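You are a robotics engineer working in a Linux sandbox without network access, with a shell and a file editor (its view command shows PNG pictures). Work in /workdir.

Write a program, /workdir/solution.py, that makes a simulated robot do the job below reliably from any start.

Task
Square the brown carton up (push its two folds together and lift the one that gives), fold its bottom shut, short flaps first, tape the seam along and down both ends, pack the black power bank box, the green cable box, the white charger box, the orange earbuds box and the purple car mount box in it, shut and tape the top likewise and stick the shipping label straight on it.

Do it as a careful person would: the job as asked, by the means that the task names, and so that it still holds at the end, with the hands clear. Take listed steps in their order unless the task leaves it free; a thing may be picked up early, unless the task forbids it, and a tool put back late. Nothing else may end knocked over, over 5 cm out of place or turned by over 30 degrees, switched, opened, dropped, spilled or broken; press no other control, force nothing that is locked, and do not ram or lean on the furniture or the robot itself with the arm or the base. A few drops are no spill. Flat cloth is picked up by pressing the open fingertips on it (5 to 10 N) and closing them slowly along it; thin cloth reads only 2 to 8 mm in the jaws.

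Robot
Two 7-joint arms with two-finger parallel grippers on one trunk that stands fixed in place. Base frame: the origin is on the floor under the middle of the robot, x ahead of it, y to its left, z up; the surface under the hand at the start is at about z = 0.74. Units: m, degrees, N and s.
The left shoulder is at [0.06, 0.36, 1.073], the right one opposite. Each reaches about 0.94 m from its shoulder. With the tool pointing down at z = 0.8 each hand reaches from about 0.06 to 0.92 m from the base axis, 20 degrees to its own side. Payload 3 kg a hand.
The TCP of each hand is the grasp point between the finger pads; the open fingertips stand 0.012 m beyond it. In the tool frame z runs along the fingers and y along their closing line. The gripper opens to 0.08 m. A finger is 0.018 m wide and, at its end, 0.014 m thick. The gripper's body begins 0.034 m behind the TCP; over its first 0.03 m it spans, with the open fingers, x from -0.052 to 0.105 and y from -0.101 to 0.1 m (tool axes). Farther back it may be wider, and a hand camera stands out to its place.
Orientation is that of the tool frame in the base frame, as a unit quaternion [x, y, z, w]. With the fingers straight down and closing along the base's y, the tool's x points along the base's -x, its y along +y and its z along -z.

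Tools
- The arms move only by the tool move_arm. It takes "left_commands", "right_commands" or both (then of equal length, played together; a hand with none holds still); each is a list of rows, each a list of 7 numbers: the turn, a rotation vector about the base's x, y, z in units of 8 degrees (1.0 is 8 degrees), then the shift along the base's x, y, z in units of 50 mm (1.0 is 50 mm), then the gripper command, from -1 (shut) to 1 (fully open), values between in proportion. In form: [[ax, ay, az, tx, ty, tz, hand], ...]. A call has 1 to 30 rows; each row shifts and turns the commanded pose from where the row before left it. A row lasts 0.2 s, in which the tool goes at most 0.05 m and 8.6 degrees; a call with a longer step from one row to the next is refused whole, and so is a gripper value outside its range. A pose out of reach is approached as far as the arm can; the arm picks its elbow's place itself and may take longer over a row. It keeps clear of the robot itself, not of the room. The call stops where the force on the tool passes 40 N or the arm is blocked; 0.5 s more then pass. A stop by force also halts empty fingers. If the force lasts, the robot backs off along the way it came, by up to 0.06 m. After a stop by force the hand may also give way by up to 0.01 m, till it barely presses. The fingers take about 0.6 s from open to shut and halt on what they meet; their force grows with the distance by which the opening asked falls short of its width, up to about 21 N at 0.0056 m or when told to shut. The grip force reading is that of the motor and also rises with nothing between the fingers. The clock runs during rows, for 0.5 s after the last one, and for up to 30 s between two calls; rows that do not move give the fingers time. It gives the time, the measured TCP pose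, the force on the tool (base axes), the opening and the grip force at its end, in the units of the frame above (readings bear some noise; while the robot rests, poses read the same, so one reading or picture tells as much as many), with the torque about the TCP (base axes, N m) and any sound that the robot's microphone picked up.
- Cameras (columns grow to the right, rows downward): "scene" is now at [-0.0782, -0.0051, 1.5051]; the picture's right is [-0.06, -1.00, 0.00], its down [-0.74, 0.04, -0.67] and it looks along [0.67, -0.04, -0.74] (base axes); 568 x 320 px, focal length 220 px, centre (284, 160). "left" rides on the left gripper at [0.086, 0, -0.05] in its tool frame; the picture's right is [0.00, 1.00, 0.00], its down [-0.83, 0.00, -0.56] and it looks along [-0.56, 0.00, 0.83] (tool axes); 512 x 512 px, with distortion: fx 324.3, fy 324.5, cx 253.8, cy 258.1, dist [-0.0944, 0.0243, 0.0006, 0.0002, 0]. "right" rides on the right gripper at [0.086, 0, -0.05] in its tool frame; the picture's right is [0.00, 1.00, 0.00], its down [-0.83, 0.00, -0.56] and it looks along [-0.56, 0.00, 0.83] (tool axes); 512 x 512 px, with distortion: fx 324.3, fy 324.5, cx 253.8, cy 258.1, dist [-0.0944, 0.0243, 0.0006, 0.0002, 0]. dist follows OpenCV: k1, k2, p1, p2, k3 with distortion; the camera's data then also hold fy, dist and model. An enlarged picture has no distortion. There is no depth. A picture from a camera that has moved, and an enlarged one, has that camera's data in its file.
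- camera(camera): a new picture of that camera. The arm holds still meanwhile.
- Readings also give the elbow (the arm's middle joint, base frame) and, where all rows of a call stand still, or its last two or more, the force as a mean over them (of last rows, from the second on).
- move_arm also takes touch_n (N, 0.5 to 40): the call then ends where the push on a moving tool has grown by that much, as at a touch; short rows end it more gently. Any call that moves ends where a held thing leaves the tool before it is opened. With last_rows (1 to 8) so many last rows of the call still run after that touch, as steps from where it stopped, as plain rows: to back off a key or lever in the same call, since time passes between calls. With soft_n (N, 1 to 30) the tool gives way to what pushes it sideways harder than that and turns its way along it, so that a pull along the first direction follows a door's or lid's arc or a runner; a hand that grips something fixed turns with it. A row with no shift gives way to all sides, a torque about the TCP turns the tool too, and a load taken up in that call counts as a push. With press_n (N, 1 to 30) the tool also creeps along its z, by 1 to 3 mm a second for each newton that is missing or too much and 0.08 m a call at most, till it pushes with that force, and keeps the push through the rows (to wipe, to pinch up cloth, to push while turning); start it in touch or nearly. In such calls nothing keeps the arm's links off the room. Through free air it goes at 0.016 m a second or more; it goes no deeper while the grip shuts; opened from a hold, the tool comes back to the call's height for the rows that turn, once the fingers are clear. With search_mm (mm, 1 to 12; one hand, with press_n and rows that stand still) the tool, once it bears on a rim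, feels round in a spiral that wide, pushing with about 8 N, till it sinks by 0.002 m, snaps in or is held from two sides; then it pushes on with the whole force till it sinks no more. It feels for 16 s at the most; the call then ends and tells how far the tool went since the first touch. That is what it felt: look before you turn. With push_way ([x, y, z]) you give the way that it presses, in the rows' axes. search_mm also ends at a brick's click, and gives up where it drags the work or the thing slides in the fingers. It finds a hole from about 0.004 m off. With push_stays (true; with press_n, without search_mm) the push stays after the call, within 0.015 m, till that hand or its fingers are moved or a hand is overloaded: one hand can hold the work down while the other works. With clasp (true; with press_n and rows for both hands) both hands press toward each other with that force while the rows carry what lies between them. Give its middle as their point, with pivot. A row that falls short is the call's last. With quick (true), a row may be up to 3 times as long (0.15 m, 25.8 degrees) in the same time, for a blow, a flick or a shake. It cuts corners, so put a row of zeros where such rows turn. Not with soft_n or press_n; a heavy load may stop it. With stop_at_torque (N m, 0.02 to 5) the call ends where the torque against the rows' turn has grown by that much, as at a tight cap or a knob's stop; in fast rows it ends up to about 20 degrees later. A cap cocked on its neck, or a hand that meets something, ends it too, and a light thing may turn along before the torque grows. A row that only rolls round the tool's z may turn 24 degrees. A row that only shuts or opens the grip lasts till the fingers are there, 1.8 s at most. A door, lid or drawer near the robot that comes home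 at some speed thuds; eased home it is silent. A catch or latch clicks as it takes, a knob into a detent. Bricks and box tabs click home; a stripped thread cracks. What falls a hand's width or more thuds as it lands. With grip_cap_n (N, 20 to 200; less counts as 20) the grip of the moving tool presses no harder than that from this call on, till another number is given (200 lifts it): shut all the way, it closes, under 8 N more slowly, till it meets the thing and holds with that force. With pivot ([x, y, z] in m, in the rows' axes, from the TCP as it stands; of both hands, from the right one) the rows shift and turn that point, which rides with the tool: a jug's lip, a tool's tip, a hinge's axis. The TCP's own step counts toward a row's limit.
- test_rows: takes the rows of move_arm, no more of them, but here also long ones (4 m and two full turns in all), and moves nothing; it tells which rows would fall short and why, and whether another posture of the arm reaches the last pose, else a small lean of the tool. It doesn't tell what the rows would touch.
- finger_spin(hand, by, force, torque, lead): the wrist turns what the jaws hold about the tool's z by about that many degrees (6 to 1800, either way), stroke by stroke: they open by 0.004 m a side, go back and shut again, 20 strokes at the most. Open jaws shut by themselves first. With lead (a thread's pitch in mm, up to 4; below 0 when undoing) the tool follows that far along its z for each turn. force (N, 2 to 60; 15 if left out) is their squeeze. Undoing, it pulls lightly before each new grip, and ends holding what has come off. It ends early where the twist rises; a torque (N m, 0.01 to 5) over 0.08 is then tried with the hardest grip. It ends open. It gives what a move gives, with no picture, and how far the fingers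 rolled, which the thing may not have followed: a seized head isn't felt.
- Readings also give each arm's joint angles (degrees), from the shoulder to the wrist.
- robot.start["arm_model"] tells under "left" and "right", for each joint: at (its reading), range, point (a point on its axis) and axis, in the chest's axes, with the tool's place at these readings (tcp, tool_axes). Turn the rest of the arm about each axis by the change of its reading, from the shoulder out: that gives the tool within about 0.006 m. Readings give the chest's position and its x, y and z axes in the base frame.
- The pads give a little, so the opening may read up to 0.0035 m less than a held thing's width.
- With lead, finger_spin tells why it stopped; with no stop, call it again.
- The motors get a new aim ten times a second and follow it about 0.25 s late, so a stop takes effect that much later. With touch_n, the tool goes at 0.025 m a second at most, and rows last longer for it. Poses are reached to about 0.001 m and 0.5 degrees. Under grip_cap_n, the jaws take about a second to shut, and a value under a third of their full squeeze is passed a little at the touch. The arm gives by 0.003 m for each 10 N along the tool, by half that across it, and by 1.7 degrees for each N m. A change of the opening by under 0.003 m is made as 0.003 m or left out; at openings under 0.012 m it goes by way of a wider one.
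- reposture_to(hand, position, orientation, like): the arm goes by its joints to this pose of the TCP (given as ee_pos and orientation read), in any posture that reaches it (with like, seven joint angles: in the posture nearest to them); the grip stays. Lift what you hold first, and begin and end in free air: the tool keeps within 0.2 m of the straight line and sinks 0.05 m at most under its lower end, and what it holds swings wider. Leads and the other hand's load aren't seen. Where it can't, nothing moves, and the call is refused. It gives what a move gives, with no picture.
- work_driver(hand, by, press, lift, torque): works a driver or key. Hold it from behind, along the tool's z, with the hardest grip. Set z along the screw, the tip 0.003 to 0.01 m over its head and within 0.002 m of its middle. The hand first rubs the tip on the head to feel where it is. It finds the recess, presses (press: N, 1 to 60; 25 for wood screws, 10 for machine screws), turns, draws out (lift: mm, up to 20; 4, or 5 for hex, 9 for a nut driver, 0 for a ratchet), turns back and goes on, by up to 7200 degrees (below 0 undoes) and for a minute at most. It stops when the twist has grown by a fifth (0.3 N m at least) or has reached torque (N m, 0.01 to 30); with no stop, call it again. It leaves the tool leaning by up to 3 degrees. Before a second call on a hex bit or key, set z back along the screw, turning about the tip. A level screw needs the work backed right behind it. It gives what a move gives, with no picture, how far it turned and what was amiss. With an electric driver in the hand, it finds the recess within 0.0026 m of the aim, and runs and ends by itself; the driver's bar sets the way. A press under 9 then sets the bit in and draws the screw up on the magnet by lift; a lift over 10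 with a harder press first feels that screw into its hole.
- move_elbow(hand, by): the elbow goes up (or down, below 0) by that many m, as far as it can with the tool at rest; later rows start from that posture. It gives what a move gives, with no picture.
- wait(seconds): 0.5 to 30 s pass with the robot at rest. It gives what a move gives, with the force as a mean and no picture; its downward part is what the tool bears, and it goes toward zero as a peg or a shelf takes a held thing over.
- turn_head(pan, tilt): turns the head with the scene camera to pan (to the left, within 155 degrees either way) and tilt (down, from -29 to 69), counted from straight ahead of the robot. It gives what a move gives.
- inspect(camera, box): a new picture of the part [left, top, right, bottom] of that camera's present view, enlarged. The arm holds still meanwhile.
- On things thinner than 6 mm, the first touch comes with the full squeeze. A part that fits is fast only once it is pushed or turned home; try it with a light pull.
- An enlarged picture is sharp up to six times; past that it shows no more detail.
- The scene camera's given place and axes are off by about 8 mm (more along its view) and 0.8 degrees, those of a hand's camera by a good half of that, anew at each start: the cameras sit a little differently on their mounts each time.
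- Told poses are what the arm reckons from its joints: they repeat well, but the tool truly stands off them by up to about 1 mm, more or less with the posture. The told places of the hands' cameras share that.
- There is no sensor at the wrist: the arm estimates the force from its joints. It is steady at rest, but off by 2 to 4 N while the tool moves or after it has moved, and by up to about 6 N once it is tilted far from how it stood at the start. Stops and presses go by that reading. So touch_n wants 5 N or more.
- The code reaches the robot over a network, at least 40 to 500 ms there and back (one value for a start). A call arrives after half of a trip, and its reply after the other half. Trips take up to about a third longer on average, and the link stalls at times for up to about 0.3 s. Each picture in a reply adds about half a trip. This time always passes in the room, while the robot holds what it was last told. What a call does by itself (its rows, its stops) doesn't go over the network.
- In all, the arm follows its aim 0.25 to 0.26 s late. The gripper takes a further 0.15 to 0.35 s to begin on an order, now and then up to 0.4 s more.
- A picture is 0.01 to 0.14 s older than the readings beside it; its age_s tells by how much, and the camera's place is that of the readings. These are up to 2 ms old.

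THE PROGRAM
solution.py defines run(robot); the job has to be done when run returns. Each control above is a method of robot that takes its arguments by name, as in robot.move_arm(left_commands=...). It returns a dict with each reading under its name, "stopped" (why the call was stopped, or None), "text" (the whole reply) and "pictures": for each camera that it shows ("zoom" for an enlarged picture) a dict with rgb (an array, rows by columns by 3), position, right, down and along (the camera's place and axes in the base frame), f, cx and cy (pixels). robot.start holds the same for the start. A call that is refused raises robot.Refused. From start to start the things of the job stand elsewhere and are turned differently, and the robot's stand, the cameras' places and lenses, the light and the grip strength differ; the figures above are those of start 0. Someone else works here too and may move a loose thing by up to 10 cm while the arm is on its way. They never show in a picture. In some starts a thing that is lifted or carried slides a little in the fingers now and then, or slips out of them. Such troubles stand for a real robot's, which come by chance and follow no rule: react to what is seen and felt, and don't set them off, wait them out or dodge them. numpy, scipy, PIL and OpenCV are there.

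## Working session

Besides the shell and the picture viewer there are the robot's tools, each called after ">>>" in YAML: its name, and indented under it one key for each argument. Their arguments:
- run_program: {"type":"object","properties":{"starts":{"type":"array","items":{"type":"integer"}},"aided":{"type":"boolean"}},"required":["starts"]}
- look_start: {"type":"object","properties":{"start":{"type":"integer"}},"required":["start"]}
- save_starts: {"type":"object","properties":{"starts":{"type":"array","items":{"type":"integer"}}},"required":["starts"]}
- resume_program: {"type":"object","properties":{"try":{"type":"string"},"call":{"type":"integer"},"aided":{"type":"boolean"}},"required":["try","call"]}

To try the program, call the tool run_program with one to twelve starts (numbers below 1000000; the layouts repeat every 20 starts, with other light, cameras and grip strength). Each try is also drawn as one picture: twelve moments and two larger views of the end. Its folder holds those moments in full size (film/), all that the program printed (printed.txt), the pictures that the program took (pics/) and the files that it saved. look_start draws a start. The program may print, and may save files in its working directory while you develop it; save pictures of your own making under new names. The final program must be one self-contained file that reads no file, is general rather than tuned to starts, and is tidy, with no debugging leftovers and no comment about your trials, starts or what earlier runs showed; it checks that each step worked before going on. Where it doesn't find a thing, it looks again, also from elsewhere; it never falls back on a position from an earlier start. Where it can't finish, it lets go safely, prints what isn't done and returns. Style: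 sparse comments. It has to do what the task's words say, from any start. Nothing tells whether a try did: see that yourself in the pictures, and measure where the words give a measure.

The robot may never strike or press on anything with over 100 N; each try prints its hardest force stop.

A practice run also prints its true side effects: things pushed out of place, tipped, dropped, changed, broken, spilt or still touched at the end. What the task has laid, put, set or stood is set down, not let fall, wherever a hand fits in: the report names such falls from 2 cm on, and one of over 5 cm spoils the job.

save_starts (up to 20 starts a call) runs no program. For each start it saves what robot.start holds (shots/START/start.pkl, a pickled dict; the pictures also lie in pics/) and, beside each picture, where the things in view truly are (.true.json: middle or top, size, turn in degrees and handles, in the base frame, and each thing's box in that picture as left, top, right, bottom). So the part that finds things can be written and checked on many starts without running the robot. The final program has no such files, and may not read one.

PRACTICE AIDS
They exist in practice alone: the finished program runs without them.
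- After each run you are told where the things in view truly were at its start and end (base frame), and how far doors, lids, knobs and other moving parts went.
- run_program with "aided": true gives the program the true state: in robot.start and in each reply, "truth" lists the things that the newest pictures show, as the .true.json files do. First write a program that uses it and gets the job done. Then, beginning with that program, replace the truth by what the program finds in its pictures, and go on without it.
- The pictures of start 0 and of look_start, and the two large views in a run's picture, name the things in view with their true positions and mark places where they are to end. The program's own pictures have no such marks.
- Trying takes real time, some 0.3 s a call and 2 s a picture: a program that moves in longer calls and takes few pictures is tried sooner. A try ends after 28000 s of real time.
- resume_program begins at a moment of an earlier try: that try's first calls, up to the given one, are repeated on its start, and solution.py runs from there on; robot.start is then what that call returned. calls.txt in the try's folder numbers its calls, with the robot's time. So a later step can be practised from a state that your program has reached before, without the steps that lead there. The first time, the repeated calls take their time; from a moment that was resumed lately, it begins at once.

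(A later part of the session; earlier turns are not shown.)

```bash
cd /workdir; echo 106; W=170 dev/lg 092_start106 358 379 | grep -v "^=====" ; echo 110; W=170 dev/lg 092_start110 362 372| grep -v "^====="; echo 118;  W=170 dev/lg 092_start118 361 367| grep -v "^====="
```

```text
106
#358 t792 fold_longs:1072 | r [0.619,-0.164,0.944] e[-1,0,0] 0d F[-0.3,0.7,-0.9] g0.0 q[-52,33,68,129,44,23,-109] 
   carton [0.577,0.024] -15.2 flaps [93,90,93,85] looks 3 err [2,-1] -0.2 true [90,90,90,None] 
#362 t801 park:260 | r [0.421,-0.38,1.13] e[1,-1,0] 0d F[2.1,0.6,0.8] g0.0 q[-135,47,142,142,-27,79,22] 
#363 repose right [-12, -36, 8, 144, 5, 72, -8] [-12, -36, 7, 144, 5, 72, -8] None
#364 t810 seize:905 | r [0.665,-0.247,0.848] e[0,1,0] 0d F[-0.1,1.7,2.5] g55.4 q[-1,34,16,104,-23,54,17] 
   saw tape [0.695,-0.226] 11 s0.78 err [0,-2] -0.1 t0 
#367 t813 seize:908 | r [0.666,-0.249,0.82] e[1,0,0] 0d F[-0.9,-0.3,0.0] g55.4 
#368 t816 feel:277 | r [0.666,-0.248,0.77] e[1,0,0] 0d F[0.1,0.3,1.3] g55.4 
   still tape [0.695,-0.226] 11 s0.78 err [0,-2] -0.1 t0 
#371 t820 seize:910 | r [0.666,-0.248,0.772] e[1,1,2] 1d F[-0.4,0.4,2.2] g23.7 N21.2 
#372 t823 lift_gun:1112 | r [0.666,-0.248,0.85] e[0,0,0] 0d F[-0.7,-2.0,-5.9] g22.1 
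#373 t829 carry:1103 | r [0.65,-0.203,0.966] e[1,-1,1] 0d F[-0.1,-2.4,-8.1] g22.1 N21.2 q[-43,21,55,128,123,29,12] 
   held [-36.8, -16.5, 3.5] -11.7 true [-34.7, -15.9, 2.1] -11.8
#376 t834 carry:1103 | r [0.818,-0.191,0.957] e[-1,0,-1] 0d F[-3.0,-2.5,0.2] g22.1 N21.5 q[-32,61,45,86,83,57,83] 
   held [-33.3, -16.5, 1.1] -11.4 true [-34.3, -16.4, 2.6] -11.9
   extra {'stopped': 'stopped in row 7 (right hand): the arm was blocked; the commanded pose is now the measured one'}
#379 t838 tape_far_end:1181 | r [0.836,-0.12,0.892] e[-18,-68,7] 0d F[1.8,0.2,-1.9] g22.1 N20.9 q[-21,72,44,73,83,54,81] 
   !! tape_far_end Stuck('stopped in row 7 (right hand): the arm was blocked; the commanded pose is now the measured one') 
110
#362 t617 seize:910 | r [0.503,-0.359,0.773] e[0,1,3] 0d F[-1.3,-0.2,4.0] g23.8 N29.4 
#363 t620 lift_gun:1112 | r [0.503,-0.36,0.85] e[0,0,0] 0d F[-0.7,0.6,-4.5] g22.0 
#364 t625 carry:1103 | r [0.582,-0.315,0.966] e[0,0,1] 0d F[-0.9,-1.0,-2.1] g22.0 N29.1 q[-29,2,24,145,111,50,23] 
   held [-36.5, -16.5, 3.6] -17.3 true [-36.0, -16.4, 2.0] -17.8
#367 t629 carry:1103 | r [0.682,-0.236,0.964] e[0,1,-1] 0d F[1.1,-0.1,0.4] g22.0 N29.0 q[-36,36,32,120,104,76,68] 
   held [-33.8, -16.5, 0.7] -17.0 true [-35.6, -16.8, 1.2] -17.8
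   extra {'stopped': 'stopped in row 5 (right hand): the arm was blocked; the commanded pose is now the measured one'}
#370 t631 tape_far_end:1181 | r [0.686,-0.217,0.905] e[-33,-117,20] 0d F[-1.9,-1.9,-1.6] g22.0 N29.1 q[-32,46,30,115,103,76,63] 
   !! tape_far_end Stuck('stopped in row 5 (right hand): the arm was blocked; the commanded pose is now the measured one') 
   extra {'stopped': 'stopped in row 29 (right hand): the held thing left the tool; the commanded pose is now the measured one'}
#371 t638 carry:1103 | r [0.513,-0.354,0.86] e[11,6,3] 9d F[-1.4,1.0,1.4] g0.0 N21.4 q[-13,8,14,144,-8,31,8] 
#372 t639 feel:277 | r [0.515,-0.353,0.89] e[0,0,0] 0d F[-1.3,0.1,1.1] g0.0 
118
#361 t714 seize:910 | r [0.654,-0.336,0.772] e[0,0,2] 1d F[0.3,0.0,4.4] g23.8 N27.1 
#362 t716 lift_gun:1112 | r [0.653,-0.337,0.85] e[-1,-1,0] 0d F[0.4,0.2,-3.5] g22.0 
#363 t722 carry:1103 | r [0.648,-0.291,0.965] e[0,0,0] 0d F[-0.2,-1.0,-6.2] g22.0 N27.0 q[-40,14,40,132,111,40,22] 
   held [-38.3, -16.5, 3.4] -13.8 true [-37.0, -17.2, 0.4] -13.6
#366 t726 carry:1103 | r [0.812,-0.221,0.96] e[0,0,0] 1d F[1.2,0.1,2.4] g22.0 N27.4 q[-31,57,38,86,86,65,84] 
   held [-38.5, -16.5, 2.4] -14.3 true [-37.7, -16.5, 1.6] -13.3
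   extra {'stopped': 'stopped in row 5 (right hand): the arm was blocked; the commanded pose is now the measured one'}
```

```bash
cd /workdir; echo 119; W=170 dev/lg 092_start119 92 125 | grep -v "^=====" | grep -v "^#1[01][0-9] t[0-9]* track" 
```

```text
119
#93 t179 park:260 | r [0.42,-0.38,1.13] e[0,0,0] 1d F[1.6,-1.1,-0.2] g0.0 q[3,-36,-5,144,-3,72,0] 
#94 repose right [-12, -36, 8, 144, 5, 73, -8] [-12, -36, 8, 144, 5, 73, -8] None
#95 t183 seize:905 | r [0.509,-0.327,0.848] e[1,1,0] 0d F[-1.6,-0.6,1.1] g55.3 q[-11,12,16,140,-23,39,15] 
   saw tape [0.538,-0.305] 11 s0.70 err [-1,0] -0.3 t0 
#98 t185 seize:908 | r [0.508,-0.328,0.819] e[0,0,-1] 0d F[0.7,0.4,-0.7] g55.3 
#99 t188 feel:277 | r [0.508,-0.328,0.77] e[-1,-1,0] 0d F[0.5,0.0,0.4] g55.3 
   still tape [0.538,-0.305] 11 s0.70 err [-1,0] -0.3 t0 
#102 t190 seize:910 | r [0.509,-0.328,0.771] e[0,0,1] 1d F[0.2,1.2,3.0] g24.1 N23.2 
#103 t192 lift_gun:1112 | r [0.508,-0.328,0.849] e[-1,0,-1] 0d F[0.4,1.7,-5.6] g22.0 
#104 t198 carry:1103 | r [0.588,-0.283,0.965] e[1,-2,0] 0d F[0.9,0.7,-6.4] g22.0 N23.2 q[-28,3,27,144,116,47,22] 
   held [-33.4, -16.5, 0.6] -10.2 true [-33.0, -16.6, -0.0] -9.7
#107 t201 carry:1103 | r [0.614,-0.202,0.977] e[1,0,0] 1d F[-2.4,-0.9,0.0] g22.0 N22.7 q[-36,28,33,128,96,79,71] 
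   held [-33.5, -16.5, 0.6] -10.5 true [-33.1, -17.4, -0.4] -9.7
#110 t204 tape_far_end:1181 | r [0.636,-0.064,0.958] e[0,1,0] 1d F[0.3,0.4,0.4] g22.0 N23.6 q[-23,37,38,120,108,67,65] 
#111 t206 tape_far_end:1184 | r [0.623,-0.063,0.96] e[2,-1,1] 1d F[5.9,-0.6,0.3] g22.0 
      mark [0.1138, -0.058, 90.0, 45.0, 2.0, 0.0] M-0.53 tw0.0  
#112 t207 tape_far_end:1184 | r [0.623,-0.063,0.96] e[2,-1,1] 1d F[5.8,-0.7,-0.6] g22.1 
      mark [0.1138, -0.058, 90.0, 45.0, 3.0, 0.0] M-0.82 tw0.3  
#113 t208 tape_far_end:1184 | r [0.624,-0.064,0.959] e[3,-2,1] 1d F[6.3,-0.9,-0.1] g22.3 
      mark [0.1138, -0.058, 90.0, 45.0, 4.0, 0.0] M-0.63 tw1.0  
#114 t209 tape_far_end:1184 | r [0.623,-0.064,0.96] e[2,-2,1] 2d F[6.6,-1.1,-0.2] g22.6 
      mark [0.1138, -0.058, 90.0, 45.0, 5.0, 0.0] M-0.81 tw1.9  
#115 t211 tape_far_end:1189 | r [0.623,-0.063,0.976] e[2,-1,0] 1d F[5.2,-1.9,-1.2] g23.0 rip
      mark [0.1138, -0.04, 90.0, 45.0, 6.5, 0.0] M-0.72 tw3.2 rip 
#116 t213 tape_far_end:1192 | r [0.611,-0.06,1.031] e[0,0,0] 0d F[1.1,-0.2,0.3] g22.6 rip
      mark [0.1138, 0.0025, 90.0, 40.0, 9.0, 0.0] M-0.04 tw1.9 rip 
#117 t218 tape_far_end:1193 | r [0.562,-0.051,1.087] e[0,0,-1] 0d F[1.4,0.3,0.6] g22.0 
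      mark [0.1068, 0.0025, 0.0, 25.0, 0.0, 0.014] M-0.05 tw0.0  
   held [-35.5, -16.5, 0.5] -8.6 true [-34.3, -16.9, -0.2] -9.5
#120 t220 tape_far_end:1197 | r [0.564,-0.052,1.076] e[2,-1,2] 0d F[3.6,-0.4,7.0] g22.0 rip
      mark [0.1068, 0.0025, 0.0, 25.0, 0.0, -0.002] M-0.12 tw0.0 rip 
#121 t221 tape_far_end:1198 | r [0.55,-0.05,1.08] e[6,-2,5] 2d F[12.3,-1.4,11.6] g22.2 
      mark [0.0888, 0.0025, 0.0, 25.0, -2.0, -0.001] M-0.54 tw0.6  
#122 t224 tape_far_end:1198 | r [0.488,-0.038,1.094] e[9,-2,13] 3d F[20.6,-3.1,35.2] g24.1 
      mark [0.03, 0.0025, 0.0, 22.0, -3.5, 0.0] M-1.49 tw6.8  
#123 t226 tape_far_end:1199 | r [0.48,-0.037,1.096] e[0,0,0] 0d F[-0.3,0.8,-0.5] g22.0 
      mark [0.036, 0.0025, 0.0, 20.0, 0.0, 0.012] M-0.22 tw0.0  
   !! tape_far_end Stuck('no tape comes off the gun') 
#124 t227 feel:277 | r [0.479,-0.037,1.112] e[-1,0,1] 0d F[-0.8,0.1,-1.2] g21.8 
#125 t228 return_gun:1144 | r [0.48,-0.037,1.137] e[0,0,0] 0d F[-0.3,0.0,-1.0] g21.8 N23.7 
```

```bash
cd /workdir; wc -l dev/*.py; ls runs | tail -20
```

```text
   237 dev/aided.py
    28 dev/base0.py
     9 dev/build.py
   241 dev/core.py
    42 dev/data.py
   463 dev/job.py
   106 dev/job_old.py
    19 dev/mont.py
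    22 dev/orth.py
   271 dev/p1_core.py
   592 dev/p2_vision.py
   582 dev/p3_job.py
   199 dev/p4_dev.py
    14 dev/sheet.py
    23 dev/vis0.py
  2848 total
091_start57
091_start61
091_start62
091_start66
091_start69
091_start73
091_start74
091_start76
092_start102
092_start103
092_start104
092_start106
092_start107
092_start109
092_start110
092_start111
092_start115
092_start116
092_start118
092_start119
```

```bash
cd /workdir; cat dev/p1_core.py
```

```text
"""Squares up a flat carton, tapes its bottom, packs five boxes, tapes its top and labels it."""
from contextlib import suppress
from functools import lru_cache, partial
from itertools import combinations, product

import cv2
import numpy as np
from scipy.optimize import least_squares
from scipy.spatial.transform import Rotation

HANDS = ('left', 'right')
SIDES = (1, -1)
X, Y, Z = np.eye(3)
inv, norm = np.linalg.inv, np.linalg.norm


class Stuck(Exception):
    """A step did not work."""


def sind(degrees):
    return np.sin(np.radians(degrees))


def cosd(degrees):
    return np.cos(np.radians(degrees))


def unit(v):
    v = np.asarray(v, float)
    return v / norm(v, axis=-1, keepdims=True)


def turn(axis, degrees):
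    return Rotation.from_rotvec(unit(axis) * np.radians(degrees)).as_matrix()


def rotvec(R):
    return Rotation.from_matrix(R).as_rotvec(degrees=True)


def pose(p=(0, 0, 0), R=np.eye(3)):
    T = np.eye(4)
    T[:3, :3], T[:3, 3] = R, p
    return T


def flat(x, y, z, yaw):
    return pose([x, y, z], turn(Z, yaw))


def yaw_of(T):
    return np.degrees(np.arctan2(T[1, 0], T[0, 0]))


def aim(z, x):
    """Tool axes with the fingers along z and the camera's side toward x."""
    z = unit(z)
    x = unit(x - z * np.dot(x, z))
    return np.column_stack([x, np.cross(z, x), z])


def at(T, p):
    return np.asarray(p, float) @ T[:3, :3].T + T[:3, 3]


def shifted(T, d):
    return pose(T[:3, 3] + d, T[:3, :3])


def raised(T, z):
    return shifted(T, max(0, z - T[2, 3]) * Z)


def about(point, axis, degrees):
    R = turn(axis, degrees)
    return pose(point - R @ point, R)


def between(A, B, t):
    R = Rotation.from_rotvec(t * rotvec(B[:3, :3] @ A[:3, :3].T), degrees=True).as_matrix()
    return pose(A[:3, 3] + t * (B[:3, 3] - A[:3, 3]), R @ A[:3, :3])


def apart(A, B):
    """Distance and angle between two poses."""
    return norm(A[:3, 3] - B[:3, 3]), norm(rotvec(A[:3, :3] @ B[:3, :3].T))


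def close(A, B, distance, angle):
    return np.less(apart(A, B), (distance, angle)).all()


DOWN = aim(-Z, -X)
TIP = pose(-0.012 * Z)  # the TCP as seen from the fingertips


class Arm:
    """Kinematics of one arm."""
    REST = np.array([0, 15, 15, 120, 20, 65, -45.])
    WEIGHT = np.array([1, 0.3, 1.5, 0.2, 0.35, 0.5, 0.1])

    def __init__(self, model, chest):
        self.zero, self.range = np.array(model['at']), np.array(model['range'])
        self.points = at(chest, model['point'])
        self.axes = unit(model['axis']) @ chest[:3, :3].T
        self.tool = chest @ pose(model['tcp'], Rotation.from_matrix(np.array(model['tool_axes']).T).as_matrix())

    def chain(self, q):
        T, points, axes = np.eye(4), [], []
        for p, a, d in zip(self.points, self.axes, q - self.zero):
            points.append(at(T, p))
            axes.append(T[:3, :3] @ a)
            T = T @ about(p, a, d)
        return T @ self.tool, np.array(points), np.array(axes)

    def solve(self, goal, seed):
        q = np.array(seed, float)
        for _ in range(60):
            T, points, axes = self.chain(q)
            miss = np.r_[goal[:3, 3] - T[:3, 3], 0.2 * np.radians(rotvec(goal[:3, :3] @ T[:3, :3].T))]
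            J = np.vstack([np.cross(axes, T[:3, 3] - points).T, 0.2 * axes.T])
            free = np.linalg.svd(J)[2][-1]
            step = J.T @ np.linalg.solve(J @ J.T + 2e-4 * np.eye(6), miss)
            step += 0.5 * free * (free @ (self.WEIGHT * np.radians(self.REST - q)))
            q = np.clip(q + np.degrees(step) * min(1, 0.4 / np.abs(step).max()), *(self.range + [3, -3]).T)
            if np.abs(step).max() < 2e-3:
                break
        return q, norm(miss)

    def posture(self, goal):
        tries = [self.solve(goal, [0, 20, 20, 120, bend, 65, roll]) for bend in (10, 70) for roll in (-150, -45, 60)]
        return min(tries, key=lambda t: 1e7 * max(t[1] - 0.002, 0) + self.WEIGHT @ (t[0] - self.REST) ** 2)[0]

    def reaches(self, goal):
        return close(self.chain(self.posture(goal))[0], goal, 0.003, 1)


class Rig:
    """Leads both hands by poses instead of rows."""

    def __init__(self, robot):
        self.robot, self.now = robot, robot.start
        chest = pose(self.now['chest position'], np.array(self.now['chest axes']).T)
        self.arms = {h: Arm(self.now['arm_model'][h], chest) for h in HANDS}
        self.cmd, self.idle, self.heard = {}, {}, ''
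        self.opening = {h: 0.08 for h in HANDS}
        self.settle(*HANDS)

    def call(self, name, **arguments):
        try:
            reply = getattr(self.robot, name)(**arguments)
        except self.robot.Refused as why:
            raise Stuck(f'{name} was refused ({why})')
        if 'left_ee_pos' in reply:
            self.now = reply
        return reply

    def tcp(self, h):
        return pose(self.now[h + '_ee_pos'], Rotation.from_quat(self.now[h + '_orientation']).as_matrix())

    def joints(self, h):
        return np.array(self.now[h + '_joint angles'])

    def gap(self, h):
        return self.now[h + '_finger_gap']

    def holds(self, h, width):
        return self.opening[h] == 0 and abs(self.gap(h) - width) < 0.007

    def load(self, h):
        """The force on a hand, counted from its last rest in free air."""
        return np.array(self.now[h + '_contact_force']) - self.idle[h]

    def settle(self, *hands):
        for h in hands:
            self.cmd[h], self.idle[h] = self.tcp(h), np.array(self.now[h + '_contact_force'])

    def move(self, left=None, right=None, speed=0.22, spin=38, grip=None, rest=0, free=False, **options):
        """Plays a pose or a list of poses for each hand; free says that they end in free air."""
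        ways = {h: w if isinstance(w, list) else [w] for h, w in zip(HANDS, (left, right)) if w is not None}
        self.opening.update(grip or {})
        for h in grip or {}:
            ways.setdefault(h, [self.cmd[h]])
        rows, last = {h: [] for h in ways}, {h: self.cmd[h] for h in ways}
        for i in range(max(map(len, ways.values()))):
            goal = {h: w[min(i, len(w) - 1)] for h, w in ways.items()}
            n = int(np.ceil(max(max(d / speed, a / spin, 0.01) for d, a in (apart(goal[h], last[h]) for h in ways)) / 0.2 - 1e-6))
            for h in ways:
                step = np.r_[rotvec(goal[h][:3, :3] @ last[h][:3, :3].T) / 8, (goal[h] - last[h])[:3, 3] / 0.05]
                rows[h] += [(step / n).tolist()] * n
            last = goal
        rows = {h: [row + [self.opening[h] / 0.04 - 1] for row in rows[h] + [[0.0] * 6] * max(rest, free)] for h in ways}
        self.heard = ''
        for k in range(0, max(map(len, rows.values())), 30):
            reply = self.call('move_arm', **{h + '_commands': rows[h][k:k + 30] for h in ways}, **options)
            self.heard += f"{reply.get('heard') or ''} "
            trouble = reply['stopped'] or next((reply[key] for key in reply if 'out of reach' in key), None)
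            if trouble:
                self.cmd.update({h: self.tcp(h) for h in ways})
                raise Stuck(trouble)
        self.cmd.update(last)
        if free:
            self.settle(*ways)

    def one(self, h, way, **options):
        self.move(**{h: way}, **options)

    def pairs(self, make, *way, **options):
        self.move(*[[make(s, *w) for w in way] for s in SIDES], **options)

    def grip(self, rest=0, **openings):
        self.move(grip=openings, rest=rest)

    def swing(self, h, goal, over):
        """Poses up to a height, across while the wrist turns as its joints would, and down to the goal."""
        arm, a, b = self.arms[h], raised(self.cmd[h], over), raised(goal, over)
        q0, q1 = self.joints(h), arm.posture(goal)
        if apart(a, b)[1] < 30 and abs(q1 - q0)[6] < 60:
            return [a, between(a, b, 0.5), b, goal]
        across = [pose(between(a, b, t)[:3, 3], arm.chain(q0 + t * (q1 - q0))[0][:3, :3]) for t in np.arange(1, 6) / 6]
        return [a, *across, b, goal]

    def go(self, left=None, right=None, over=0, **options):
        self.move(*[None if T is None else self.swing(h, T, over) for h, T in zip(HANDS, (left, right))], free=True, **options)

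    def repose(self, h, T, like):
        q = self.arms[h].solve(T, like)[0]
        self.call('reposture_to', hand=h, position=T[:3, 3].tolist(), like=q.tolist(),
                  orientation=Rotation.from_matrix(T[:3, :3]).as_quat().tolist())
        self.settle(h)

    def straighten(self, h, slack):
        """Brings an arm whose posture has drifted back to the plain one."""
        plain = self.arms[h].posture(self.cmd[h])
        if np.abs(self.joints(h) - plain).max() > slack:
            self.repose(h, self.cmd[h], plain)

    def park(self, *hands):
        """Takes empty hands up and out to their sides."""
        homes = {h: pose([0.42, s * 0.38, 1.13], DOWN) for h, s in zip(HANDS, SIDES) if h in hands}
        try:
            self.go(**homes, over=1.06, speed=0.24)
        except Stuck:
            for h, T in homes.items():
                self.feel(h, raised(self.cmd[h], 1.08), 20)
                self.repose(h, T, self.arms[h].posture(T))
        for h in hands:
            self.straighten(h, 15)

    def withdraw(self, *hands):
        """Backs empty hands off whatever they touch and parks them."""
        for h in hands:
            self.feel(h, self.tcp(h) @ pose(-0.03 * Z), 20)
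        self.park(*hands)

    def feel(self, h, T, force):
        """Goes slowly toward T and stops at a touch; gives how far it stayed short."""
        with suppress(Stuck):
            self.one(h, T, speed=0.06, touch_n=force)
        return apart(self.tcp(h), T)[0]

    def bear(self, h, T, way, force, most=0.009):
        """Goes to T and on along way till the hand presses with about that force."""
        self.one(h, T, speed=0.05, rest=2)
        gone = 0
        while (lack := force + self.load(h) @ way) > 2:
            if gone >= most:
                raise Stuck(f'the {h} hand finds nothing to press on')
            gone += min(lack / 2800, 0.003)
            self.one(h, shifted(T, gone * way), speed=0.03, rest=2)
```

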